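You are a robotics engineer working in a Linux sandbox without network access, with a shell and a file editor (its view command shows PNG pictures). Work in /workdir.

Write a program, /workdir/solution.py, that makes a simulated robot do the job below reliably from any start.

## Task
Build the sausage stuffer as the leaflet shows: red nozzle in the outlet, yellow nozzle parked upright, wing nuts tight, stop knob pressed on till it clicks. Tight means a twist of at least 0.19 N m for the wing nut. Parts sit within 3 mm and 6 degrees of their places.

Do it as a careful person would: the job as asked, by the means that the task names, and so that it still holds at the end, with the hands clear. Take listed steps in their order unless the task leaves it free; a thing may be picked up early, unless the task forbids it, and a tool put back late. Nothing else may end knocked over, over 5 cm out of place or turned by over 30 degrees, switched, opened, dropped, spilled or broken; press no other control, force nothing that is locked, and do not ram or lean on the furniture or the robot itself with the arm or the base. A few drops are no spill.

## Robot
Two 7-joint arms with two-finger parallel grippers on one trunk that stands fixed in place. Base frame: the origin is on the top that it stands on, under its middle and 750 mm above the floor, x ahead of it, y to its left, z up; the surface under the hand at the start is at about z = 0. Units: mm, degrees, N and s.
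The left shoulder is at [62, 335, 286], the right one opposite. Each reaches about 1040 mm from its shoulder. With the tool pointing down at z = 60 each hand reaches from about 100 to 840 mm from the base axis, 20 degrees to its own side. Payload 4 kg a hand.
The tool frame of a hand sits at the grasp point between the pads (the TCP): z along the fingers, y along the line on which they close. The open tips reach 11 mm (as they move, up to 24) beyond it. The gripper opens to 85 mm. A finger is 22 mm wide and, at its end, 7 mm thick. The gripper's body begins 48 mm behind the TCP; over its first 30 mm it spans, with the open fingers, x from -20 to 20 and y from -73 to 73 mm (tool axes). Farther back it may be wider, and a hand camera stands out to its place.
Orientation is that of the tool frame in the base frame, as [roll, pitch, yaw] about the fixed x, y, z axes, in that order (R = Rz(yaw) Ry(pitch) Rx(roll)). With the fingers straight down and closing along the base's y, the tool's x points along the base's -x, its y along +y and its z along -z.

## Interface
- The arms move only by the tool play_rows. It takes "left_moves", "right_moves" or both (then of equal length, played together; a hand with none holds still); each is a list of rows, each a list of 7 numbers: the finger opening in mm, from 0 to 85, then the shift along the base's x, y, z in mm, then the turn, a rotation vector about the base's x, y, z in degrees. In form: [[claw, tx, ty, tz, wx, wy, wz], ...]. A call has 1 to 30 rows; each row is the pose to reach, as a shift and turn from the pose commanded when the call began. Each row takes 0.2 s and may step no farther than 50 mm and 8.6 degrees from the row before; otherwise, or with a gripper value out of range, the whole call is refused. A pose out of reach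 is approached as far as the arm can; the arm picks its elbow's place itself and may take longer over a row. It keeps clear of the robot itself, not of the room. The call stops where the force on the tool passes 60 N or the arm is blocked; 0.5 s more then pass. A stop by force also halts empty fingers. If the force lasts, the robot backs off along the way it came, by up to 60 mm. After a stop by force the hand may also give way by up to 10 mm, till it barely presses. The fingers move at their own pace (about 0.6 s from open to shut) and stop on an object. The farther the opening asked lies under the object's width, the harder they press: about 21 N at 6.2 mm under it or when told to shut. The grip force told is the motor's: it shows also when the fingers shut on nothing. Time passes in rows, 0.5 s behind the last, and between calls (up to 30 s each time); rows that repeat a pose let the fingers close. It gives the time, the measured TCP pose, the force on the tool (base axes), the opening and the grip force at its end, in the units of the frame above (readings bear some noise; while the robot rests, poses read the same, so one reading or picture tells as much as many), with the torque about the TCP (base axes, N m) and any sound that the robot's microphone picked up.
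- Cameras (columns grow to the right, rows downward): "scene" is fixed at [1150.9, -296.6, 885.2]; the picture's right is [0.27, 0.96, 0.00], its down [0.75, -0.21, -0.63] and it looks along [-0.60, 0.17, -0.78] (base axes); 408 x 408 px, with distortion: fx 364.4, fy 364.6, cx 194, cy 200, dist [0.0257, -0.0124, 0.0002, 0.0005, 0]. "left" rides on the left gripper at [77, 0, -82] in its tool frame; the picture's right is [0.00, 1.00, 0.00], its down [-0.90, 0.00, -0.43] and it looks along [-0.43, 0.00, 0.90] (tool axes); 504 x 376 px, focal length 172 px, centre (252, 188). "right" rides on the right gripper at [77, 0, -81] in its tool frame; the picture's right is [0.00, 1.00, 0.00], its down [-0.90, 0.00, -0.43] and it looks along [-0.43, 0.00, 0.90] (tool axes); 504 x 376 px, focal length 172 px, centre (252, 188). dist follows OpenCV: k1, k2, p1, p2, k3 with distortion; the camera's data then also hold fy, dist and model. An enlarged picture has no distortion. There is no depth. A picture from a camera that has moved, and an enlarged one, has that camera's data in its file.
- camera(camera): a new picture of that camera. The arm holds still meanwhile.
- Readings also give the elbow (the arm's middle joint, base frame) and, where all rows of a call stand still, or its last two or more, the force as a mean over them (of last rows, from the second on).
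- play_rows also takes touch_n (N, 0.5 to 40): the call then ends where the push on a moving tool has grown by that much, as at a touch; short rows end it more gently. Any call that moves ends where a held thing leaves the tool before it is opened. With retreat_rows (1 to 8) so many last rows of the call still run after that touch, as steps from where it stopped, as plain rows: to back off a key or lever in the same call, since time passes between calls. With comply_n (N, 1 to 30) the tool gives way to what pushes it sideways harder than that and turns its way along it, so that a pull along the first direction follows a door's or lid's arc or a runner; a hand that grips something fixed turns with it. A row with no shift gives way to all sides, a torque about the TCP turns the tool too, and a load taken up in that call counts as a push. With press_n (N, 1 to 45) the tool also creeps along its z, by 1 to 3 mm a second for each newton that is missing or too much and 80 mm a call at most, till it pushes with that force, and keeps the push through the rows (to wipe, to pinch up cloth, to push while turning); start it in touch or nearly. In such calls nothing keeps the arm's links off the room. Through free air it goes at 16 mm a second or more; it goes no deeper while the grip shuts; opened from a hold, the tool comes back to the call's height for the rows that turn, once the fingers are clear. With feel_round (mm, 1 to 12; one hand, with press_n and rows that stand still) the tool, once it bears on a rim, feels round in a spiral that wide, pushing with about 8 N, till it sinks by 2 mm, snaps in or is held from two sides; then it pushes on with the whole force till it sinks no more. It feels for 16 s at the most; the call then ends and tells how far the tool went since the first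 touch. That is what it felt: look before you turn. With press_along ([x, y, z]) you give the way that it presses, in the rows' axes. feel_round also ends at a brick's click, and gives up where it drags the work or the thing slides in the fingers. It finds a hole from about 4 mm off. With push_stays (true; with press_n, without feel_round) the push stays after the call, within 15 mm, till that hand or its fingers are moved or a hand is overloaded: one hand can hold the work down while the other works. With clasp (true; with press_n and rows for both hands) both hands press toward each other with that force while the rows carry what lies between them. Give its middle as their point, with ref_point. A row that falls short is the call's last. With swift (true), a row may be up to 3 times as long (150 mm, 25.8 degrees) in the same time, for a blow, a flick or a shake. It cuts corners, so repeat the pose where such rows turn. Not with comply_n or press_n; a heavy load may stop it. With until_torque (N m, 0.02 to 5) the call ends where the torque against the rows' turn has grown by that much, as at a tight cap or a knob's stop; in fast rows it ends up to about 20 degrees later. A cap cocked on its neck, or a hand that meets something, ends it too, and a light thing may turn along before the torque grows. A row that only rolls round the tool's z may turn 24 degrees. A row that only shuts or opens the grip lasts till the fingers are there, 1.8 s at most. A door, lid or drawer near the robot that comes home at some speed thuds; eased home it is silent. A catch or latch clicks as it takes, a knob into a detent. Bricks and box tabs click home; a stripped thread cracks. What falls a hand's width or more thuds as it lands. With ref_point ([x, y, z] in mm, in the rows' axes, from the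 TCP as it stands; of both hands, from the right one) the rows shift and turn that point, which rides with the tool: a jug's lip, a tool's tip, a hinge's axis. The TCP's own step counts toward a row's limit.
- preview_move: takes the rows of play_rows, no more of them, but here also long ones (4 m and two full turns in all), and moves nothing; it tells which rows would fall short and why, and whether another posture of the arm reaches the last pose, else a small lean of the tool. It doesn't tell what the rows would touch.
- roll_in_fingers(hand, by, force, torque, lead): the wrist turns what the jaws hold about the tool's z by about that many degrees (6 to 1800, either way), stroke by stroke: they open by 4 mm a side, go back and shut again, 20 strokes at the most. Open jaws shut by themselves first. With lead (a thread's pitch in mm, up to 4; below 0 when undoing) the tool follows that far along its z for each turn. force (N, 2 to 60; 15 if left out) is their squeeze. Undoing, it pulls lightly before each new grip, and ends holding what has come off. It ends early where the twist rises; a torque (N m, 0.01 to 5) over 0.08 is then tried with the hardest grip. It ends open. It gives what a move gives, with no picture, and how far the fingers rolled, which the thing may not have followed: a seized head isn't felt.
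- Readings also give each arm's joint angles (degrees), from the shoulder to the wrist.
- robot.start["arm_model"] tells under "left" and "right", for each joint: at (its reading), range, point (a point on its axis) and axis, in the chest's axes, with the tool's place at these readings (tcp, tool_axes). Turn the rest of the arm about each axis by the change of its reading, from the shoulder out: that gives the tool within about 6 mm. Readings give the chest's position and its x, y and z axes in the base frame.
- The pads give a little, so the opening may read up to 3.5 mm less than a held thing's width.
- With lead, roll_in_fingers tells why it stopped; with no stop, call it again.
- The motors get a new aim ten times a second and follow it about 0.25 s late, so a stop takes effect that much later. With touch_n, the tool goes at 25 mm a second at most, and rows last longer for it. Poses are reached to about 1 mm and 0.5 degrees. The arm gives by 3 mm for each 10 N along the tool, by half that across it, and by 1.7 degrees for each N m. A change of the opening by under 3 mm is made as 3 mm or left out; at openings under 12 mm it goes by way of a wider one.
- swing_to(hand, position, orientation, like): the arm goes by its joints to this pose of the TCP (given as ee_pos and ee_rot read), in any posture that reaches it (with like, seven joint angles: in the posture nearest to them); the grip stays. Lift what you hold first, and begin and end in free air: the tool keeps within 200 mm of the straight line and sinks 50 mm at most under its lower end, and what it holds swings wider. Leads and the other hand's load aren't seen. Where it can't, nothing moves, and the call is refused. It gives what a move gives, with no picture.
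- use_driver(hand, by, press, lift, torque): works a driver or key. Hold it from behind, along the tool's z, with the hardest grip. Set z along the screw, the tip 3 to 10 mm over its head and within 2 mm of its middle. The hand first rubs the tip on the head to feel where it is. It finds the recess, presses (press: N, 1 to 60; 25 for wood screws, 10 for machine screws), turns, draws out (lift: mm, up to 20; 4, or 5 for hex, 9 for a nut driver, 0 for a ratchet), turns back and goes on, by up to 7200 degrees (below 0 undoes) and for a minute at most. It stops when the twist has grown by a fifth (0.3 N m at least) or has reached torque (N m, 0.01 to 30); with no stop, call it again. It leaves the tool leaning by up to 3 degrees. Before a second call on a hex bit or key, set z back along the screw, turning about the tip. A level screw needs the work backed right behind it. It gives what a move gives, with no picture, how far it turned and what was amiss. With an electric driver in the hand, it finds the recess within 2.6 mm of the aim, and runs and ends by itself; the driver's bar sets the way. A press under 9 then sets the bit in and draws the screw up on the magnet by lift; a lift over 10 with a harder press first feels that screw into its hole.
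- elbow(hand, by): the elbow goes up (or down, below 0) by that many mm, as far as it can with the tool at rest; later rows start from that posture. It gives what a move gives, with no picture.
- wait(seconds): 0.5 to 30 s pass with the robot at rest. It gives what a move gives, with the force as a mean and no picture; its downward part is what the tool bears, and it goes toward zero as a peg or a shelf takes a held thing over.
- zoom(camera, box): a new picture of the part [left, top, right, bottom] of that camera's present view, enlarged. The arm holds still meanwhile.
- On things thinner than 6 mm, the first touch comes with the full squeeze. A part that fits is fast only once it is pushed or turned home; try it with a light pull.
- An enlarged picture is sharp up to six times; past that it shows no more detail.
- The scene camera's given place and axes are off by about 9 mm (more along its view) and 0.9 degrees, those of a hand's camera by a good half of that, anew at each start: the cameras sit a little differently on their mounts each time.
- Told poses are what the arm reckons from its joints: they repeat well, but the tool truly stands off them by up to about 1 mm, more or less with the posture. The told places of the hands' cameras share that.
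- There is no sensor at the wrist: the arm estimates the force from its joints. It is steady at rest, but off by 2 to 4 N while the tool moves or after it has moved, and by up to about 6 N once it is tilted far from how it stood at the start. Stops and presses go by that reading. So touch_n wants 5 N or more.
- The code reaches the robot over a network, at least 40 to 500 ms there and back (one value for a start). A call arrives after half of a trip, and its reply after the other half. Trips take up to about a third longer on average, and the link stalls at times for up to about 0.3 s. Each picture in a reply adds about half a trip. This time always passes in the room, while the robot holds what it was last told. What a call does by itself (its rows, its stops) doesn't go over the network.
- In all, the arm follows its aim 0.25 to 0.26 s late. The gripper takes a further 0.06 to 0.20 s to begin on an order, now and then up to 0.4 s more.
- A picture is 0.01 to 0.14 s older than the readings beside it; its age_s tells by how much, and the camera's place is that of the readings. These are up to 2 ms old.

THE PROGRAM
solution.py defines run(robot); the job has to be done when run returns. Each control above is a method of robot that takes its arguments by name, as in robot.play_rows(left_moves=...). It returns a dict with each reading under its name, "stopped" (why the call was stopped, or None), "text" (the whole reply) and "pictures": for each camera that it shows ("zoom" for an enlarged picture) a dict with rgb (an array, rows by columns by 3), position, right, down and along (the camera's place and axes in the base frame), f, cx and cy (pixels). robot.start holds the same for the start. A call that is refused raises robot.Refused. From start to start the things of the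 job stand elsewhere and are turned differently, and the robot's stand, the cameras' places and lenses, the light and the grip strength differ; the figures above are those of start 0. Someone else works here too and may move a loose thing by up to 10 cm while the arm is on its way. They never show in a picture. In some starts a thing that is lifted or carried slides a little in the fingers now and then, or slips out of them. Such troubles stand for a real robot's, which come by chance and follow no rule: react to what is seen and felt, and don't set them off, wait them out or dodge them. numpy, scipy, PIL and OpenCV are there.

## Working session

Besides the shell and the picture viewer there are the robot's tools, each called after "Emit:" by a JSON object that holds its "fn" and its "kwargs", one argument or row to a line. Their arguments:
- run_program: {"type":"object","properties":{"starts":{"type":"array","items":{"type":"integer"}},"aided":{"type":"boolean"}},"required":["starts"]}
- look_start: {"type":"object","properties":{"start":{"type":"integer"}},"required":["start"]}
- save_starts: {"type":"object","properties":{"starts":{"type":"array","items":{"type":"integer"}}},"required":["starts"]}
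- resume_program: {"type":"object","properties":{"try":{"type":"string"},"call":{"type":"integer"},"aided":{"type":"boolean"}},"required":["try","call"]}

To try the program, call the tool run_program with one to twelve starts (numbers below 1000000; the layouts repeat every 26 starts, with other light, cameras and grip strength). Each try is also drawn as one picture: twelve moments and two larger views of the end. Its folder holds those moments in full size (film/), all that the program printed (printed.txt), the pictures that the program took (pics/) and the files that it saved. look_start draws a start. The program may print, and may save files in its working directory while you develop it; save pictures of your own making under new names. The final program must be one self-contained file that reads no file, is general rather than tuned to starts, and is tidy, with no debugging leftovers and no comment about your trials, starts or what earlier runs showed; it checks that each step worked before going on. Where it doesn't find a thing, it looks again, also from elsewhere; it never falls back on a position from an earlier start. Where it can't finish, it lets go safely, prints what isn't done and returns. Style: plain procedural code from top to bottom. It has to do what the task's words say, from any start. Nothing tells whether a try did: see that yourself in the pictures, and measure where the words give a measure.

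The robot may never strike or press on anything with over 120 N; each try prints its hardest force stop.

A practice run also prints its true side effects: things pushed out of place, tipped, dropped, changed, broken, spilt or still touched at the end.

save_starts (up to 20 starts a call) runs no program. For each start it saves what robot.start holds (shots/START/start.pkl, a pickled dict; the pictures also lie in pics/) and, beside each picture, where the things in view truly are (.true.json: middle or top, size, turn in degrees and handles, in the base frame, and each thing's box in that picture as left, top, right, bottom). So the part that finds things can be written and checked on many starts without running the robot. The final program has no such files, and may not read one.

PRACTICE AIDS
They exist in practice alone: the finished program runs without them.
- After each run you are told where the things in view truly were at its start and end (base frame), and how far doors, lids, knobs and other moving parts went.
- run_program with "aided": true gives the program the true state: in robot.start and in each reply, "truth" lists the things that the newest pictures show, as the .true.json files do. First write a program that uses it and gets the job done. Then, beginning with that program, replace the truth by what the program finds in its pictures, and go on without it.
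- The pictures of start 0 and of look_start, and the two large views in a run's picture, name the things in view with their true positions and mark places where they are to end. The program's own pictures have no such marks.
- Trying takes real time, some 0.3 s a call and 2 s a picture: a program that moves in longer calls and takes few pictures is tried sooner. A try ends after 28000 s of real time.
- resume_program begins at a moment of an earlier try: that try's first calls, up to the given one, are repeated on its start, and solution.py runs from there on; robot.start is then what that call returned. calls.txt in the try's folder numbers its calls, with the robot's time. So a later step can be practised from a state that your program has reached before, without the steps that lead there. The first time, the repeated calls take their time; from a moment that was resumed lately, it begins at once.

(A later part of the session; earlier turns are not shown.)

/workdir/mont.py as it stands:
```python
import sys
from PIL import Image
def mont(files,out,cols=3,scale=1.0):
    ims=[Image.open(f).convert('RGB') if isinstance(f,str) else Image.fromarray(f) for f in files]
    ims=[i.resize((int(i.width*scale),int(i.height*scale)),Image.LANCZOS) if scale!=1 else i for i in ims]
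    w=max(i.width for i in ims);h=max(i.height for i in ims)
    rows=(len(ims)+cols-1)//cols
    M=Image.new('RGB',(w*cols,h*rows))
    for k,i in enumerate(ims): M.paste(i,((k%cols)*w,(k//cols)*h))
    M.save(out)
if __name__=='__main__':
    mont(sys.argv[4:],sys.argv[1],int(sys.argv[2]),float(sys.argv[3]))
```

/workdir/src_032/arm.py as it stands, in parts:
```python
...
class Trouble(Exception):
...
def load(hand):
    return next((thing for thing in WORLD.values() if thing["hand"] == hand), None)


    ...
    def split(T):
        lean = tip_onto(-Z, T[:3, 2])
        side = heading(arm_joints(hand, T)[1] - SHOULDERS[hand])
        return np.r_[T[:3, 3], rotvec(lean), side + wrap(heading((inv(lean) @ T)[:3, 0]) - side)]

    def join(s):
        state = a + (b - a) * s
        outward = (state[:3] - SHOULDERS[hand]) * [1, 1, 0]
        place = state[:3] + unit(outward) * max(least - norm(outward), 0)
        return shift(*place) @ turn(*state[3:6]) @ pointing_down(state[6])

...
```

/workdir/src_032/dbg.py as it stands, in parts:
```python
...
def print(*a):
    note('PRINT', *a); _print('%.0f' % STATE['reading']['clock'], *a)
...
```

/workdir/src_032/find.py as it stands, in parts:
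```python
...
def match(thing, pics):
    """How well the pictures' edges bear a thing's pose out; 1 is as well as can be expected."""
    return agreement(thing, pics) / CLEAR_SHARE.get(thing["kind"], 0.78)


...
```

Emit:
{"fn": "run_program", "kwargs": {
  "starts": [206,207,210,235,248,261,277,285]
}}

```text
start 206: the program ran to its end; ended at 958 s after 477 calls; force stops 0; side effects: none; picture: runs/033_start206/film.png
truly, at the start (base frame, mm): barrel gasket middle [755.0, -365.0, 23.0], turned 135.0 degrees; stuffer barrel middle [543.0, -270.0, 72.0], turned 117.0 degrees; stuffer piston middle [715.0, -473.0, 104.0], turned -25.0 degrees; gear head middle [254.0, -19.0, 38.0], turned 41.0 degrees; thick washer middle [668.0, -102.0, 22.0], turned 135.0 degrees; thick washer middle [629.0, -63.0, 22.0], turned 135.0 degrees; stuffer crank middle [732.0, -208.0, 25.0], turned 135.0 degrees; wide nozzle middle [338.0, 207.0, 34.0], turned 169.0 degrees; thin nozzle middle [395.0, 50.0, 70.0], turned -165.0 degrees; nozzle fork middle [503.0, 63.0, 47.0], turned 135.0 degrees; wing nut middle [529.0, 126.0, 11.0], turned -5.0 degrees; wing nut middle [582.0, -40.0, 23.0], turned -84.0 degrees; stop knob middle [784.0, -278.0, 26.0], turned -44.0 degrees; sausage stuffer leaflet middle [431.0, -466.0, 133.0], turned 136.0 degrees; stuffer bed middle [445.0, -119.0, 113.0], turned 135.0 degrees; stuffer board middle [484.0, -95.0, 16.0], turned 135.0 degrees
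truly, at the end (base frame, mm): barrel gasket middle [459.0, -134.0, 65.0], turned -172.0 degrees; stuffer barrel middle [459.0, -134.0, 128.0], turned 133.0 degrees; stuffer piston middle [460.0, -134.0, 167.0], turned 21.0 degrees; gear head middle [473.0, -148.0, 208.0], turned 135.0 degrees; thick washer middle [412.0, -180.0, 200.0], turned -159.0 degrees; thick washer middle [505.0, -87.0, 200.0], turned -159.0 degrees; stuffer crank middle [529.0, -204.0, 180.0], turned 135.0 degrees; wide nozzle middle [377.0, -51.0, 46.0], turned -7.0 degrees; thin nozzle middle [451.0, -40.0, 84.0], turned -117.0 degrees; nozzle fork middle [394.0, -68.0, 61.0], turned 134.0 degrees; wing nut middle [413.0, -181.0, 212.0], turned 23.0 degrees; wing nut middle [506.0, -88.0, 212.0], turned -49.0 degrees; stop knob middle [460.0, -134.0, 261.0], turned -60.0 degrees; sausage stuffer leaflet middle [431.0, -466.0, 133.0], turned 136.0 degrees
106 gasket: it slipped out of the fingers
end 958

start 207: the program ran to its end; ended at 1193 s after 536 calls; force stops 0; side effects: none; picture: runs/033_start207/film.png
truly, at the start (base frame, mm): barrel gasket middle [755.0, -295.0, 23.0], turned 135.0 degrees; stuffer barrel middle [576.0, -208.0, 72.0], turned 154.0 degrees; stuffer piston middle [661.0, -371.0, 104.0], turned 135.0 degrees; gear head middle [142.0, 143.0, 38.0], turned 49.0 degrees; thick washer middle [668.0, -32.0, 22.0], turned 135.0 degrees; thick washer middle [629.0, 7.0, 22.0], turned 135.0 degrees; stuffer crank middle [732.0, -137.0, 25.0], turned 135.0 degrees; wide nozzle middle [338.0, 278.0, 34.0], turned 168.0 degrees; thin nozzle middle [314.0, 212.0, 70.0], turned 65.0 degrees; nozzle fork middle [503.0, 133.0, 47.0],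 turned 135.0 degrees; wing nut middle [464.0, -189.0, 23.0], turned 1.0 degrees; wing nut middle [359.0, -131.0, 23.0], turned 22.0 degrees; stop knob middle [350.0, 18.0, 26.0], turned -8.0 degrees; sausage stuffer leaflet middle [430.0, -419.0, 133.0], turned 134.0 degrees; stuffer bed middle [445.0, -49.0, 113.0], turned 135.0 degrees; stuffer board middle [484.0, -25.0, 16.0], turned 135.0 degrees
truly, at the end (base frame, mm): barrel gasket middle [459.0, -64.0, 65.0], turned 150.0 degrees; stuffer barrel middle [460.0, -64.0, 128.0], turned 171.0 degrees; stuffer piston middle [459.0, -64.0, 167.0], turned 174.0 degrees; gear head middle [473.0, -78.0, 208.0], turned 135.0 degrees; thick washer middle [412.0, -110.0, 200.0], turned -161.0 degrees; thick washer middle [506.0, -17.0, 200.0], turned 134.0 degrees; stuffer crank middle [529.0, -134.0, 180.0], turned 135.0 degrees; wide nozzle middle [376.0, 20.0, 46.0], turned -47.0 degrees; thin nozzle middle [451.0, 30.0, 84.0], turned 95.0 degrees; nozzle fork middle [394.0, 3.0, 61.0], turned 135.0 degrees; wing nut middle [413.0, -110.0, 212.0], turned -180.0 degrees; stop knob middle [459.0, -64.0, 261.0], turned -138.0 degrees; sausage stuffer leaflet middle [430.0, -419.0, 133.0], turned 134.0 degrees
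122 gasket: it slipped out of the fingers
235 piston: it slipped out of the fingers
270 piston: it slipped out of the fingers
513 nut 1: it is not where it was seen
end 1193

start 210: the program ran to its end; ended at 1438 s after 615 calls; force stops 0; side effects: none; picture: runs/033_start210/film.png
truly, at the start (base frame, mm): barrel gasket middle [755.0, -295.0, 23.0], turned 135.0 degrees; stuffer barrel middle [543.0, -169.0, 72.0], turned 42.0 degrees; stuffer piston middle [634.0, -244.0, 104.0], turned -41.0 degrees; gear head middle [194.0, 130.0, 38.0], turned -99.0 degrees; thick washer middle [668.0, -32.0, 22.0], turned 135.0 degrees; thick washer middle [629.0, 7.0, 22.0], turned 135.0 degrees; stuffer crank middle [732.0, -137.0, 25.0], turned 135.0 degrees; wide nozzle middle [338.0, 278.0, 34.0], turned 169.0 degrees; thin nozzle middle [392.0, 160.0, 70.0], turned -140.0 degrees; nozzle fork middle [503.0, 133.0, 47.0], turned 135.0 degrees; wing nut middle [584.0, 140.0, 11.0], turned 165.0 degrees; wing nut middle [340.0, -148.0, 8.0], turned 136.0 degrees; stop knob middle [652.0, 74.0, 13.0], turned 131.0 degrees; stuffer bed middle [445.0, -49.0, 113.0], turned 135.0 degrees; sausage stuffer leaflet middle [467.0, -412.0, 133.0], turned 136.0 degrees; stuffer board middle [484.0, -25.0, 16.0], turned 135.0 degrees
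truly, at the end (base frame, mm): barrel gasket middle [459.0, -63.0, 65.0], turned 127.0 degrees; stuffer barrel middle [459.0, -64.0, 128.0], turned 60.0 degrees; stuffer piston middle [459.0, -63.0, 167.0], turned -6.0 degrees; gear head middle [474.0, -77.0, 208.0], turned 135.0 degrees; thick washer middle [413.0, -110.0, 200.0], turned -116.0 degrees; thick washer middle [507.0, -16.0, 200.0], turned 66.0 degrees; stuffer crank middle [530.0, -133.0, 180.0], turned 135.0 degrees; wide nozzle middle [377.0, 19.0, 46.0], turned -64.0 degrees; thin nozzle middle [451.0, 30.0, 84.0], turned -111.0 degrees; nozzle fork middle [393.0, 2.0, 61.0], turned 136.0 degrees; wing nut middle [413.0, -110.0, 212.0], turned 117.0 degrees; wing nut middle [506.0, -17.0, 212.0], turned 168.0 degrees; stop knob middle [459.0, -63.0, 261.0], turned -107.0 degrees; sausage stuffer leaflet middle [467.0, -412.0, 133.0], turned 136.0 degrees
392 piston: it slipped out of the fingers
535 washer 2: it is not where it was seen
833 nut 2: it slipped out of the fingers
end 1438

start 235: the program ran to its end; ended at 1037 s after 446 calls; force stops 0; side effects: none; picture: runs/033_start235/film.png
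truly, at the start (base frame, mm): barrel gasket middle [719.0, -259.0, 23.0], turned 135.0 degrees; stuffer barrel middle [501.0, -186.0, 72.0], turned -173.0 degrees; stuffer piston middle [626.0, -336.0, 104.0], turned 135.0 degrees; gear head middle [195.0, 199.0, 38.0], turned 153.0 degrees; thick washer middle [633.0, 4.0, 22.0], turned 135.0 degrees; thick washer middle [594.0, 43.0, 22.0], turned 135.0 degrees; stuffer crank middle [696.0, -102.0, 25.0], turned 135.0 degrees; wide nozzle middle [302.0, 313.0, 34.0], turned 169.0 degrees; thin nozzle middle [559.0, 158.0, 58.0], turned -131.0 degrees; nozzle fork middle [468.0, 169.0, 47.0], turned 135.0 degrees; wing nut middle [563.0, -127.0, 23.0], turned 46.0 degrees; wing nut middle [535.0, 60.0, 23.0], turned -161.0 degrees; stop knob middle [743.0, -345.0, 14.0], turned 162.0 degrees; sausage stuffer leaflet middle [402.0, -383.0, 133.0], turned 128.0 degrees; stuffer bed middle [409.0, -13.0, 113.0], turned 135.0 degrees; stuffer board middle [449.0, 11.0, 16.0], turned 135.0 degrees
truly, at the end (base frame, mm): barrel gasket middle [423.0, -27.0, 65.0], turned 158.0 degrees; stuffer barrel middle [424.0, -27.0, 128.0], turned -153.0 degrees; stuffer piston middle [423.0, -28.0, 167.0], turned 175.0 degrees; gear head middle [438.0, -42.0, 208.0], turned 135.0 degrees; thick washer middle [376.0, -74.0, 200.0], turned 65.0 degrees; thick washer middle [470.0, 19.0, 200.0], turned 145.0 degrees; stuffer crank middle [493.0, -98.0, 180.0], turned 135.0 degrees; wide nozzle middle [341.0, 55.0, 46.0], turned -122.0 degrees; thin nozzle middle [416.0, 65.0, 84.0], turned -21.0 degrees; nozzle fork middle [358.0, 39.0, 61.0], turned 135.0 degrees; wing nut middle [470.0, 19.0, 212.0], turned 150.0 degrees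; wing nut middle [377.0, -75.0, 212.0], turned -142.0 degrees; stop knob middle [423.0, -28.0, 261.0], turned -115.0 degrees; sausage stuffer leaflet middle [402.0, -383.0, 133.0], turned 128.0 degrees
end 1037

start 248: the program ran to its end; ended at 1036 s after 462 calls; force stops 0; side effects: none; picture: runs/033_start248/film.png
truly, at the start (base frame, mm): barrel gasket middle [755.0, -224.0, 23.0], turned 135.0 degrees; stuffer barrel middle [594.0, -114.0, 72.0], turned -28.0 degrees; stuffer piston middle [661.0, -300.0, 104.0], turned 135.0 degrees; gear head middle [128.0, 172.0, 38.0], turned 41.0 degrees; thick washer middle [668.0, 39.0, 22.0], turned 135.0 degrees; thick washer middle [629.0, 78.0, 22.0], turned 135.0 degrees; stuffer crank middle [732.0, -66.0, 25.0], turned 135.0 degrees; wide nozzle middle [338.0, 348.0, 34.0], turned 169.0 degrees; thin nozzle middle [477.0, 312.0, 58.0], turned 55.0 degrees; nozzle fork middle [503.0, 204.0, 47.0], turned 135.0 degrees; wing nut middle [629.0, 4.0, 23.0], turned 88.0 degrees; wing nut middle [298.0, 148.0, 23.0], turned 3.0 degrees; stop knob middle [606.0, 188.0, 14.0], turned -140.0 degrees; sausage stuffer leaflet middle [454.0, -331.0, 133.0], turned 140.0 degrees; stuffer bed middle [445.0, 22.0, 113.0], turned 135.0 degrees; stuffer board middle [484.0, 46.0, 16.0], turned 135.0 degrees
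truly, at the end (base frame, mm): barrel gasket middle [459.0, 8.0, 65.0], turned 98.0 degrees; stuffer barrel middle [458.0, 8.0, 128.0], turned -1.0 degrees; stuffer piston middle [458.0, 7.0, 167.0], turned -180.0 degrees; gear head middle [473.0, -6.0, 208.0], turned 135.0 degrees; thick washer middle [412.0, -38.0, 200.0], turned -92.0 degrees; thick washer middle [505.0, 54.0, 200.0], turned -121.0 degrees; stuffer crank middle [529.0, -62.0, 180.0], turned 135.0 degrees; wide nozzle middle [376.0, 90.0, 46.0], turned -126.0 degrees; thin nozzle middle [451.0, 101.0, 84.0], turned 154.0 degrees; nozzle fork middle [394.0, 73.0, 61.0], turned -46.0 degrees; wing nut middle [506.0, 54.0, 212.0], turned 148.0 degrees; wing nut middle [413.0, -39.0, 212.0], turned 40.0 degrees; stop knob middle [458.0, 7.0, 261.0], turned -165.0 degrees; sausage stuffer leaflet middle [454.0, -331.0, 133.0], turned 140.0 degrees
532 nut 2: it is not where it was seen
end 1036

start 261: the program ran to its end; ended at 887 s after 427 calls; force stops 0; side effects: none; picture: runs/033_start261/film.png
truly, at the start (base frame, mm): barrel gasket middle [719.0, -259.0, 23.0], turned 135.0 degrees; stuffer barrel middle [501.0, -186.0, 72.0], turned -173.0 degrees; stuffer piston middle [626.0, -336.0, 104.0], turned 135.0 degrees; gear head middle [195.0, 199.0, 38.0], turned 153.0 degrees; thick washer middle [633.0, 4.0, 22.0], turned 135.0 degrees; thick washer middle [594.0, 43.0, 22.0], turned 135.0 degrees; stuffer crank middle [696.0, -102.0, 25.0], turned 135.0 degrees; wide nozzle middle [302.0, 313.0, 34.0], turned 169.0 degrees; thin nozzle middle [559.0, 158.0, 58.0], turned -131.0 degrees; nozzle fork middle [468.0, 169.0, 47.0], turned 135.0 degrees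; wing nut middle [563.0, -127.0, 23.0], turned 46.0 degrees; wing nut middle [535.0, 60.0, 23.0], turned -161.0 degrees; stop knob middle [743.0, -345.0, 14.0], turned 162.0 degrees; sausage stuffer leaflet middle [402.0, -383.0, 133.0], turned 128.0 degrees; stuffer bed middle [409.0, -13.0, 113.0], turned 135.0 degrees; stuffer board middle [449.0, 11.0, 16.0], turned 135.0 degrees
truly, at the end (base frame, mm): barrel gasket middle [423.0, -29.0, 65.0], turned 156.0 degrees; stuffer barrel middle [424.0, -28.0, 128.0], turned -148.0 degrees; stuffer piston middle [423.0, -29.0, 167.0], turned 177.0 degrees; gear head middle [438.0, -42.0, 208.0], turned 135.0 degrees; thick washer middle [377.0, -75.0, 200.0], turned -154.0 degrees; thick washer middle [470.0, 18.0, 200.0], turned -176.0 degrees; stuffer crank middle [493.0, -98.0, 180.0], turned 135.0 degrees; wide nozzle middle [340.0, 54.0, 46.0], turned -126.0 degrees; thin nozzle middle [415.0, 65.0, 84.0], turned -24.0 degrees; nozzle fork middle [358.0, 38.0, 61.0], turned 135.0 degrees; wing nut middle [377.0, -75.0, 212.0], turned -160.0 degrees; wing nut middle [470.0, 18.0, 212.0], turned -171.0 degrees; stop knob middle [423.0, -29.0, 261.0], turned -102.0 degrees; sausage stuffer leaflet middle [402.0, -383.0, 133.0], turned 128.0 degrees
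691 crank: it slipped out of the fingers
end 887

start 277: the program ran to its end; ended at 985 s after 446 calls; force stops 0; side effects: none; picture: runs/033_start277/film.png
truly, at the start (base frame, mm): barrel gasket middle [755.0, -365.0, 23.0], turned 135.0 degrees; stuffer barrel middle [583.0, -242.0, 72.0], turned -159.0 degrees; stuffer piston middle [658.0, -418.0, 104.0], turned -33.0 degrees; gear head middle [155.0, 93.0, 38.0], turned -146.0 degrees; thick washer middle [668.0, -102.0, 22.0], turned 135.0 degrees; thick washer middle [629.0, -63.0, 22.0], turned 135.0 degrees; stuffer crank middle [732.0, -208.0, 25.0], turned 135.0 degrees; wide nozzle middle [338.0, 207.0, 34.0], turned 169.0 degrees; thin nozzle middle [409.0, 147.0, 70.0], turned 55.0 degrees; nozzle fork middle [503.0, 63.0, 47.0], turned 135.0 degrees; wing nut middle [474.0, 86.0, 23.0], turned 135.0 degrees; wing nut middle [240.0, -126.0, 11.0], turned -3.0 degrees; stop knob middle [347.0, -35.0, 26.0], turned -106.0 degrees; sausage stuffer leaflet middle [413.0, -463.0, 133.0], turned 129.0 degrees; stuffer bed middle [445.0, -119.0, 113.0], turned 135.0 degrees; stuffer board middle [484.0, -95.0, 16.0], turned 135.0 degrees
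truly, at the end (base frame, mm): barrel gasket middle [461.0, -133.0, 65.0], turned -135.0 degrees; stuffer barrel middle [459.0, -134.0, 128.0], turned -145.0 degrees; stuffer piston middle [459.0, -134.0, 167.0], turned 7.0 degrees; gear head middle [473.0, -149.0, 208.0], turned 135.0 degrees; thick washer middle [413.0, -182.0, 200.0], turned -158.0 degrees; thick washer middle [506.0, -88.0, 201.0], turned -178.0 degrees; stuffer crank middle [528.0, -204.0, 180.0], turned 135.0 degrees; wide nozzle middle [377.0, -51.0, 46.0], turned -46.0 degrees; thin nozzle middle [451.0, -41.0, 84.0], turned 94.0 degrees; nozzle fork middle [394.0, -68.0, 61.0], turned -45.0 degrees; wing nut middle [506.0, -88.0, 213.0], turned 85.0 degrees; wing nut middle [413.0, -181.0, 212.0], turned -55.0 degrees; stop knob middle [459.0, -134.0, 261.0], turned -172.0 degrees; sausage stuffer leaflet middle [413.0, -463.0, 133.0], turned 129.0 degrees
end 985

start 285: the program ran to its end; ended at 1115 s after 465 calls; force stops 0; side effects: none; picture: runs/033_start285/film.png
truly, at the start (base frame, mm): barrel gasket middle [754.0, -295.0, 23.0], turned 135.0 degrees; stuffer barrel middle [576.0, -209.0, 72.0], turned 154.0 degrees; stuffer piston middle [661.0, -371.0, 104.0], turned 135.0 degrees; gear head middle [142.0, 143.0, 38.0], turned 49.0 degrees; thick washer middle [668.0, -32.0, 22.0], turned 135.0 degrees; thick washer middle [629.0, 7.0, 22.0], turned 135.0 degrees; stuffer crank middle [732.0, -137.0, 25.0], turned 135.0 degrees; wide nozzle middle [338.0, 278.0, 34.0], turned 168.0 degrees; thin nozzle middle [314.0, 212.0, 70.0], turned 65.0 degrees; nozzle fork middle [503.0, 133.0, 47.0], turned 135.0 degrees; wing nut middle [464.0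, -190.0, 23.0], turned 1.0 degrees; wing nut middle [359.0, -132.0, 23.0], turned 22.0 degrees; stop knob middle [350.0, 18.0, 26.0], turned -8.0 degrees; stuffer bed middle [445.0, -49.0, 113.0], turned 135.0 degrees; sausage stuffer leaflet middle [430.0, -419.0, 133.0], turned 134.0 degrees; stuffer board middle [484.0, -25.0, 16.0], turned 135.0 degrees
truly, at the end (base frame, mm): barrel gasket middle [459.0, -63.0, 65.0], turned 102.0 degrees; stuffer barrel middle [460.0, -63.0, 128.0], turned 177.0 degrees; stuffer piston middle [459.0, -63.0, 167.0], turned 170.0 degrees; gear head middle [473.0, -77.0, 208.0], turned 135.0 degrees; thick washer middle [412.0, -110.0, 200.0], turned -170.0 degrees; thick washer middle [505.0, -16.0, 200.0], turned 157.0 degrees; stuffer crank middle [528.0, -133.0, 180.0], turned 135.0 degrees; wide nozzle middle [376.0, 19.0, 46.0], turned 2.0 degrees; thin nozzle middle [451.0, 30.0, 84.0], turned 86.0 degrees; nozzle fork middle [394.0, 2.0, 61.0], turned 135.0 degrees; wing nut middle [506.0, -17.0, 212.0], turned 137.0 degrees; wing nut middle [413.0, -110.0, 212.0], turned 32.0 degrees; stop knob middle [459.0, -63.0, 261.0], turned -117.0 degrees; sausage stuffer leaflet middle [430.0, -419.0, 133.0], turned 134.0 degrees
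end 1115
```

```bash
cd /workdir && python3 an.py 033 | cut -c1-250; grep -E "nut nut|stroke" runs/033_start207/notes.txt | tail -8 | cut -c1-200;  grep -E "nut nut|stroke|rolled" runs/033_start277/notes.txt | tail -18 | cut -c1-200; ls runs/033_start207/film
```

```text
== 033_start206 [477 958s] end cpu 128
   [50 106s] PRINT gasket: it slipped out of the fingers
   [100 181s] confirm piston [2.38 -3.96 11.08 0.61 0.03 0. ] 1.15 [-420.17 59.44 -0.4 0.15 0.07 32.6 ]
   [423 876s] held red nozzle [-4.24 -0.18 1.19] [-0. 1.19 -0.05] 1.09
   gas 1.19/1.0/0, bar 1.03/0.3/0, pis 1.13/1.0/0, hea 0.92/0.6/0, was1 0.94/0.7/0, was2 0.96/0.8/0, (set nut), <snap>, kno 0.98/0.4/0, cra 0.96/4.3/3, TAMP, cra 0.77/1.1/2, red 1.09/1.7/3, for 1.19/1.4/1, yel 1.12/1.0/0
   strokes 1 1 1 1 1 1 1 1 1 2 2 2 2 2 2 2 2 2 2 | 2 1 2:79! 1:150 2:1! 1:33!
== 033_start207 [536 1193s] end cpu 170
   [52 122s] play_rows heard: thud | stopped in row 8 (right hand): the held thing left the tool; the commanded pose is now the measured one
   [52 122s] PRINT gasket: it slipped out of the fingers
   [115 235s] PRINT piston: it slipped out of the fingers
   [134 270s] play_rows heard: thud | stopped in row 8 (right hand): the held thing left the tool; the commanded pose is now the measured one
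   [134 270s] PRINT piston: it slipped out of the fingers
   [244 494s] held nut [-0.27 -0.14 -0.01] [0.01 0.17 -0.06] 0.68
   [252 513s] confirm nut 1 [-4.23 14.82 -0.01 0.01 0.22 -11.97] 0.02 [33.16 -165.71 -0. 0. 0. -117.19]
   [252 513s] PRINT nut 1: it is not where it was seen
   [272 569s] held nut [-0.16 0.43 -0.1 ] [0.42 0.14 -0.36] 0.68
   [286 595s] held nut [-0.56 -0.14 -0.33] [0.02 -0.42 0.02] 0.68
   <thud | stopp>, gas 1.15/0.7/0, bar 0.90/2.8/1, <thud | stopp>, pis 0.82/2.0/0, hea 0.88/0.4/0, was1 0.96/0.4/0, was2 0.92/0.9/0, (set nut), (set nut), <snap>, kno 0.89/1.1/0, cra 0.93/5.0/2, TAMP, cra 0.77/1.5/2, red 1.11/0.7/3, for 1.17/1.8/0, y
   strokes 1 1 1 1 1 1 1 1 1 1 1 2 2 2 2 2 2 2 2 2 2 | 2 1:55! 2:30! 1:2!
== 033_start210 [615 1438s] end cpu 561
   [43 69s] found nut 2 0.72 [22.2 134.37 -1.62 -56.34 -84.55 -85.32]
   [43 69s] found nut 2 0.72 [22.2 134.37 -1.62 -56.34 -84.55 -85.32]
   [149 392s] play_rows heard: thud | stopped in row 10 (right hand): the held thing left the tool; the commanded pose is now the measured one
   [149 392s] PRINT piston: it slipped out of the fingers
   [237 535s] confirm washer 2 [5.56 9.16 -0.62 0.01 -0.03 -0. ] -0.01 [-198.59 -165.47 7.96 0.01 0.01 -6.42]
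   [237 535s] PRINT washer 2: it is not where it was seen
   [275 639s] held nut [0.21 -0.16 0.16] [-0.42 -0.06 1.05] 0.67
   [277 643s] held nut [0.33 0.35 0.17] [0.65 0.04 0.14] 0.62
   [354 823s] held nut [-1.66 0.16 1.88] [1.15 0.26 -2.61] 1.20
   [357 833s] PRINT nut 2: it slipped out of the fingers
   [495 1218s] bed [-2.48 0.53 0.56 0. 0. -0.15] 0.92 962.65
   [549 1322s] bed [-0.37 0.14 0.18 -0. -0. -0.04] 0.52 166.63
   [553 1336s] held red nozzle [-4.5 -0.07 0.62] [-0. 1.07 -0.04] 1.05
   [578 1369s] held fork [1.47 0.68 12.22] [-0.45 -1.06 0.36] 1.31
   [582 1379s] slide fork short 2.41 F [1.3 -2.1 8.4] w 25.90
   [583 1389s] play_rows the right tool went since the first touch: [-1.7, -1.8, -1.7] | stopped in row 2 (right hand): it sank and bears again, or is held from two sides; t
   gas 1.19/0.9/1, bar 0.94/0.3/0, <thud | stopp>, pis 0.88/1.0/0, hea 0.94/0.3/1, was1 0.98/1.0/1, was2 0.94/0.6/0, (set nut), (set nut), (set knob), <snap | stopp>, kno 0.90/0.6/0, cra 1.01/3.8/2, TAMP, cra 0.78/0.4/2, red 1.11/0.4/2, for 1.19/1.3/
   strokes 1 1 1 1 1 1 1 1 1 1 1 2 2 2 2 2 2 2 2 2 2 2 | 2:45! 1:10!
== 033_start235 [446 1037s] end cpu 117
   [148 315s] slide washer 1 short 9.31 F [-1.3 1.7 0.5] w 21.30
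   [149 321s] play_rows the right tool went since the first touch: [-2.6, -2.2, -11.9] | stopped in row 2 (right hand): it sank and bears again, or is held from two sides; t
   [162 347s] bed [-1.1 2.42 0.87 -0. 0. 0.11] 0.86 1851.85
   [331 794s] confirm knob [-0.23 -0.01 -0. 0.12 0.08 0. ] 0.72 [-450.84 0.96 -12.43 0.15 -0.4 7.08]
   gas 1.19/1.0/1, bar 1.01/0.1/0, pis 0.77/0.8/0, hea 0.93/0.4/0, was1 0.94/2.7/0, was2 0.92/0.2/0, <snap | stopp>, kno 0.77/0.7/0, cra 0.93/5.0/2, TAMP, cra 0.75/0.5/2, red 1.05/0.7/3, for 1.09/1.8/2, yel 1.13/1.0/1
   strokes 1 1 1 1 1 1 1 1 1 1 2 2 2 2 2 2 2 2 2 2 2 | 2:69! 1:152 2:0! 1:29!
== 033_start248 [462 1036s] end cpu 124
   [167 332s] confirm washer 2 [-1.8 1.22 7.63 0.06 0.15 0. ] 0.98 [-70.95 -168.24 7.75 -0. 0.11 -16.29]
   [247 532s] confirm nut 2 [-0.19 2.66 0.38 -0.16 -0.03 -1.04] 0.03 [-123.95 -120.77 0.02 0.03 0.05 131.68]
   [247 532s] PRINT nut 2: it is not where it was seen
   gas 1.14/0.4/0, bar 1.02/0.9/0, pis 0.77/2.9/0, pis 0.91/2.6/0, hea 0.90/0.5/0, was1 0.97/0.4/0, was2 0.93/0.4/0, <snap>, kno 0.90/0.7/0, cra 1.05/4.7/2, TAMP, cra 0.78/1.1/3, red 1.08/1.5/3, for 1.17/0.7/1, yel 1.13/1.8/1
   strokes 1 1 1 1 1 1 1 1 1 1 2 2 2 2 2 2 2 2 2 2 2 | 2:75! 1:151 2:1! 1:32!
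== 033_start261 [427 887s] end cpu 136
   [139 270s] confirm washer 2 [-0.21 0.08 0.04 0.04 0.02 0. ] 0.74 [-70.74 -170.43 7.95 0.01 0.01 42.5 ]
   [324 691s] PRINT crank: it slipped out of the fingers
   [344 730s] bed [-0.3 -0.46 0.32 0. -0. 0.04] 0.69 584.15
   [355 747s] bed [0.12 -0.53 0.62 0. 0. -0.63] 0.65 992.14
   [374 787s] bed [-0.11 1.39 0.01 -0. 0. 0.54] 0.52 225.38
   gas 1.11/0.8/1, bar 1.00/0.4/0, pis 0.75/0.2/0, hea 0.92/0.7/0, was1 0.90/0.8/1, was2 0.88/0.4/0, <snap>, kno 0.81/0.6/0, cra 0.93/4.4/3, TAMP, cra 0.74/0.7/3, red 1.04/0.5/3, for 1.04/1.7/1, yel 1.10/1.1/1
   strokes 1 1 1 1 1 1 1 1 1 1 1 2 2 2 2 2 2 2 2 2 2 2 | 2:35! 1:21!
== 033_start277 [446 985s] end cpu 191
   [150 295s] confirm washer 2 [0.56 0.4 6.26 -0.04 0.05 -0. ] 1.08 [-69.06 -169.88 7.65 -0.1 0.07 103.44]
   [245 542s] held nut [-0.07 0.25 0.14] [0.16 -1.04 0.59] 0.44
   [393 885s] bed [0.01 1.07 0.01 -0. 0. 0.45] 0.60 197.84
   gas 1.17/1.7/0, bar 1.00/0.6/0, pis 0.71/0.4/0, hea 0.96/0.3/0, was1 0.99/0.5/0, was2 0.98/0.3/0, (set nut), <snap | stopp>, kno 0.95/1.6/0, cra 0.95/4.5/3, TAMP, cra 0.80/0.7/2, red 1.11/1.6/3, for 1.14/1.6/2, yel 1.08/1.7/1
   strokes 1 1 1 1 1 1 1 1 1 1 1 1 2 2 2 2 2 2 2:156 2:154 2:52 2:149 2:150 | 2:1! 1:1!
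== 033_start285 [465 1115s] end cpu 151
   [54 138s] held gasket [0.23 -1. 1.02] [-0.65 -3.32 -0.01] 1.09
   [74 174s] line barrel held [-0.57 -0.2 3.2 ] [-0.05 -0. -0. ] 0.88 bed [-0.33 -0.06 -0.12] 0.89
   [420 1025s] bed [-0.29 0.42 0.01 -0. -0. 0.3 ] 0.62 211.46
   gas 1.20/0.8/0, bar 0.91/2.8/1, pis 0.86/2.0/0, hea 0.94/0.7/0, was1 0.96/1.1/1, was2 0.95/0.5/0, (set nut), <snap | stopp>, kno 0.92/0.3/0, cra 0.96/5.1/3, TAMP, cra 0.80/1.1/2, red 1.12/0.6/2, for 1.15/1.4/1, yel 1.09/0.5/0
   strokes 1 1 1 1 1 1 1 1 1 2 2 2 2 2 2 2 2 2 2 | 2 1 2:77! 1:154 2:0! 1:27!
[413 943s] nut nut 1 [   0.3    65.98  189.27   -0.08    0.05 -132.95] 1.28
[413 943s] stroke nut 1 turned 64.30 advance 54.99 True depth -0.43
[416 950s] nut nut 2 [  0.07 -66.11 189.46  -0.07   0.07  84.06] 1.30
[420 959s] nut nut 2 [ -0.03 -66.2  189.47   0.02   0.05  54.  ] 1.28
[420 959s] stroke nut 2 turned 39.90 advance 30.06 True depth -0.23
[423 965s] nut nut 1 [   0.08   65.77  189.37   -0.08    0.02 -132.78] 1.29
[427 972s] nut nut 1 [   0.17   65.7   189.18   -0.07    0.03 -134.89] 1.28
[427 972s] stroke nut 1 turned 12.50 advance 2.12 True depth -0.52
[304 692s] nut nut 2 [ -0.39 -66.34 190.08   0.    -0.07 123.07] 1.23
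[306 698s] rolled F [-0.2 -0.6 -2.5] moved [0.2 0.1 0. ] T [-0.1, -0.18, -0.19]
[308 703s] nut nut 2 [ -0.17 -66.09 190.54   0.01   0.    70.92] 1.32
[308 703s] stroke nut 2 turned 58.80 advance 52.15 False depth 0.84
[310 711s] rolled F [ 2.8  0.8 -3.3] moved [ 0.1  0.3 -0.8] T [0.01, -0.17, 0.0]
[312 717s] nut nut 2 [ -0.26 -66.03 190.58   0.03   0.01 -78.56] 1.32
[312 717s] stroke nut 2 turned 179.40 advance 149.48 False depth 0.88
[314 727s] rolled F [ 5.2 -4.1 -0.7] moved [ 0.6 -0.3 -0.6] T [0.11, 0.06, 0.28]
[316 732s] nut nut 2 [ -0.23 -65.91 189.64   0.01   0.06 131.51] 1.28
[316 732s] stroke nut 2 turned 179.30 advance 149.94 False depth -0.06
[318 736s] nut nut 2 [ -0.52 -66.17 189.03  -0.04  -0.03 131.41] 1.27
[320 742s] rolled F [ 2.3 -1.9 -1. ] moved [0.3 0.1 0.1] T [-0.08, 0.38, -0.12]
[322 744s] nut nut 2 [ -0.37 -66.58 189.48  -0.06   0.02 130.5 ] 1.28
[322 744s] stroke nut 2 turned 8.90 advance 0.91 True depth -0.22
[325 751s] nut nut 1 [ -0.73  65.5  188.95  -0.    -0.01 -10.5 ] 1.27
[327 756s] rolled F [ 2.3 -2.9  3.8] moved [-0.4 -0.3  0. ] T [0.0, 0.1, 0.04]
[329 758s] nut nut 1 [ -0.34  65.5  188.87  -0.02   0.03 -11.05] 1.27
[329 758s] stroke nut 1 turned 10.30 advance 0.55 True depth -0.83
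00_0s.png
01_48s.png
02_73s.png
03_149s.png
04_214s.png
05_268s.png
06_379s.png
07_499s.png
08_691s.png
09_953s.png
10_1060s.png
11_1193s.png
```

```bash
cd /workdir && ls runs/033_start207/*.jpg | tail -12; python3 - <<'EOF'
from PIL import Image
import glob
a=Image.open('runs/033_start207/film/11_1193s.png'); print(a.size)
fs=sorted(glob.glob('runs/033_start207/o_*.jpg'))
print([f[-12:] for f in fs if 425<int(f.split('o_')[1][:4])<480])
EOF
grep -E "inspect" runs/033_start207/notes.txt | tail -6 | cut -c1-160
```

```text
runs/033_start207/o_0500_6.jpg
runs/033_start207/o_0503_7.jpg
runs/033_start207/o_0508_8.jpg
runs/033_start207/o_0510_9.jpg
runs/033_start207/o_0512_0.jpg
runs/033_start207/o_0516_1.jpg
runs/033_start207/o_0518_2.jpg
runs/033_start207/o_0521_3.jpg
runs/033_start207/o_0527_4.jpg
runs/033_start207/o_0529_5.jpg
runs/033_start207/o_0531_6.jpg
runs/033_start207/o_0535_7.jpg
(640, 400)
['o_0429_5.jpg', 'o_0432_6.jpg', 'o_0437_7.jpg', 'o_0439_8.jpg', 'o_0441_9.jpg', 'o_0446_0.jpg', 'o_0448_1.jpg', 'o_0451_2.jpg', 'o_0456_3.jpg', 'o_0458_4.jpg', 'o_0460_5.jpg', 'o_0462_6.jpg', 'o_0464_7.jpg', 'o_0468_8.jpg', 'o_0477_9.jpg']
[446 1013s] inspect knob 0.89 gap 1.05 tilt 0.06 [  0.09   0.61 234.14  -0.01  -0.06  45.12]
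[468 1052s] inspect crank 0.93 gap 4.99 tilt 2.39 [ -59.62   -0.88  202.33 -129.8     0.11  124.5 ]
[477 1068s] inspect crank 0.77 gap 1.50 tilt 1.94 [ -55.42   -0.48  203.15  128.83   -0.36 -124.8 ]
[498 1122s] inspect red nozzle 1.11 gap 0.66 tilt 3.03 [ 60.36   0.16  35.45 130.44   0.31 123.73]
[516 1152s] inspect fork 1.17 gap 1.75 tilt 0.46 [93.36 -0.4  15.61  0.38 -0.22 -0.12]
[535 1186s] inspect yellow nozzle 1.10 gap 2.18 tilt 0.62 [ 72.04 -60.55  16.4    0.78  -0.14 134.97]
```

```bash
cd /workdir && python3 mont.py /tmp/m.png 3 0.9 runs/033_start207/o_0446_0.jpg runs/033_start207/o_0448_1.jpg runs/033_start207/o_0468_8.jpg runs/033_start207/o_0477_9.jpg runs/033_start207/o_0516_1.jpg runs/033_start207/o_0535_7.jpg
```

```text
(no output)
```

View /tmp/m.png

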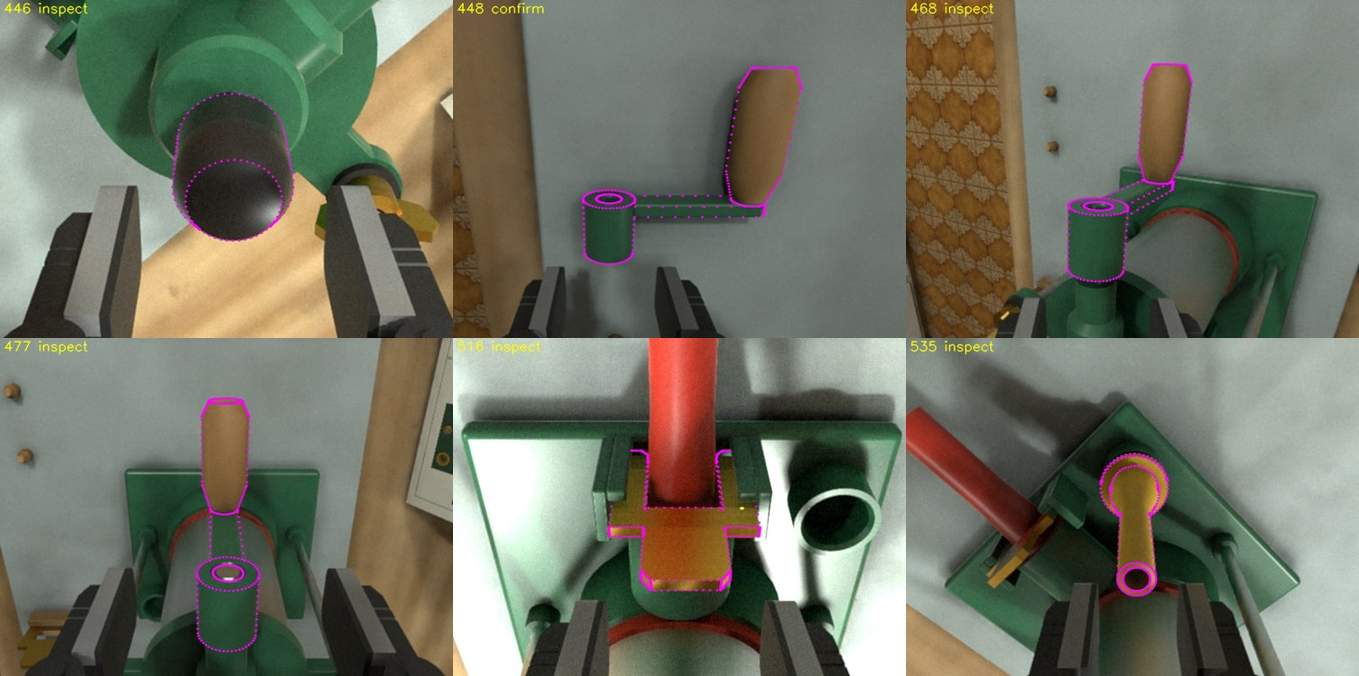

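```bash
cd /workdir
cat > t23.py <<'EOF'
import pickle,glob,re,numpy as np
np.set_printoptions(precision=0,suppress=True)
for d in sorted(glob.glob('runs/0[23]*_start*')):
    try: L=open(d+'/notes.txt').read().splitlines()
    except FileNotFoundError: continue
    hits=[l for l in L if 'PRINT' in l and 'slipped' in l]
    if not hits: continue
    try: log=pickle.load(open(d+'/log.pkl','rb'))
    except Exception: continue
    off=int(re.match(r'\[(\d+)',L[-1]).group(1))-len(log)
    for h in hits:
        c=int(re.match(r'\[(\d+)',h).group(1))-off
        hand=[k for k in log[c-1][1] if k.endswith('_moves')][0][:-6]
        w=max(int(re.match(r'\[(\d+)',l).group(1)) for l in L if ' width ' in l and int(re.match(r'\[(\d+)',l).group(1))-off<=c)-off
        p0=np.array(log[w-1][2][hand+'_ee_pos']); p1=np.array(log[c-1][2][hand+'_ee_pos'])
        nxt=[l for l in L[L.index(h):] if 'closer' in l or 'found' in l][:2]
        print(d[5:],h.split('PRINT')[1][:14],'from',p0,'moved',p1-p0,'|',' ; '.join(re.sub(' +',' ',x.split('] ',1)[1])[:75] for x in nxt[-1:]))
EOF
python3 t23.py
```

```text
031_start197  head: it slip from [209. 169.  63.] moved [  0.   0. 202.] | closer head 1.08 [279.23 60.87 -0.5 0.02 0.15 114.4 ]
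031_start199  piston: it sl from [ 658. -418.  194.] moved [-14.   8. 182.] | closer piston 1.06 [-332.79 68.22 -0.94 0.08 -0.06 -133.26]
033_start206  gasket: it sl from [ 724. -392.   45.] moved [-231.  221.  231.] | closer gasket 1.18 [-148.15 -77.34 -0.86 0.24 0.53 -132.57]
033_start207  gasket: it sl from [ 726. -322.   46.] moved [-10.  -1. 222.] | closer gasket 1.15 [-368.59 -37.1 7.25 0.15 0.11 -142.91]
033_start207  piston: it sl from [ 661. -370.  194.] moved [ 0.  1. 30.] | closer piston 1.03 [-358.21 76.91 -0.43 0.02 -0.07 -133.16]
033_start207  piston: it sl from [ 660. -370.  194.] moved [-12.  18. 158.] | closer piston 1.04 [-358.15 76.93 -0.45 0.02 -0.12 -118.74]
033_start210  piston: it sl from [ 634. -243.  194.] moved [-22.  23. 183.] | closer piston 1.07 [-250.52 4.38 -0.47 0.04 -0.08 -135.41]
033_start210  nut 2: it sli from [ 340. -153.   26.] moved [233. 230.  35.] | closer nut 2 1.08 [ 26.95 -158.57 8.3 -78.68 -53.17 -54.92]
033_start261  crank: it sli from [696. -52.  44.] moved [ 0.  0. 25.] | closer crank 0.93 [-202.3 -178.43 13.58 -70.23 -67.59 70.01]
```

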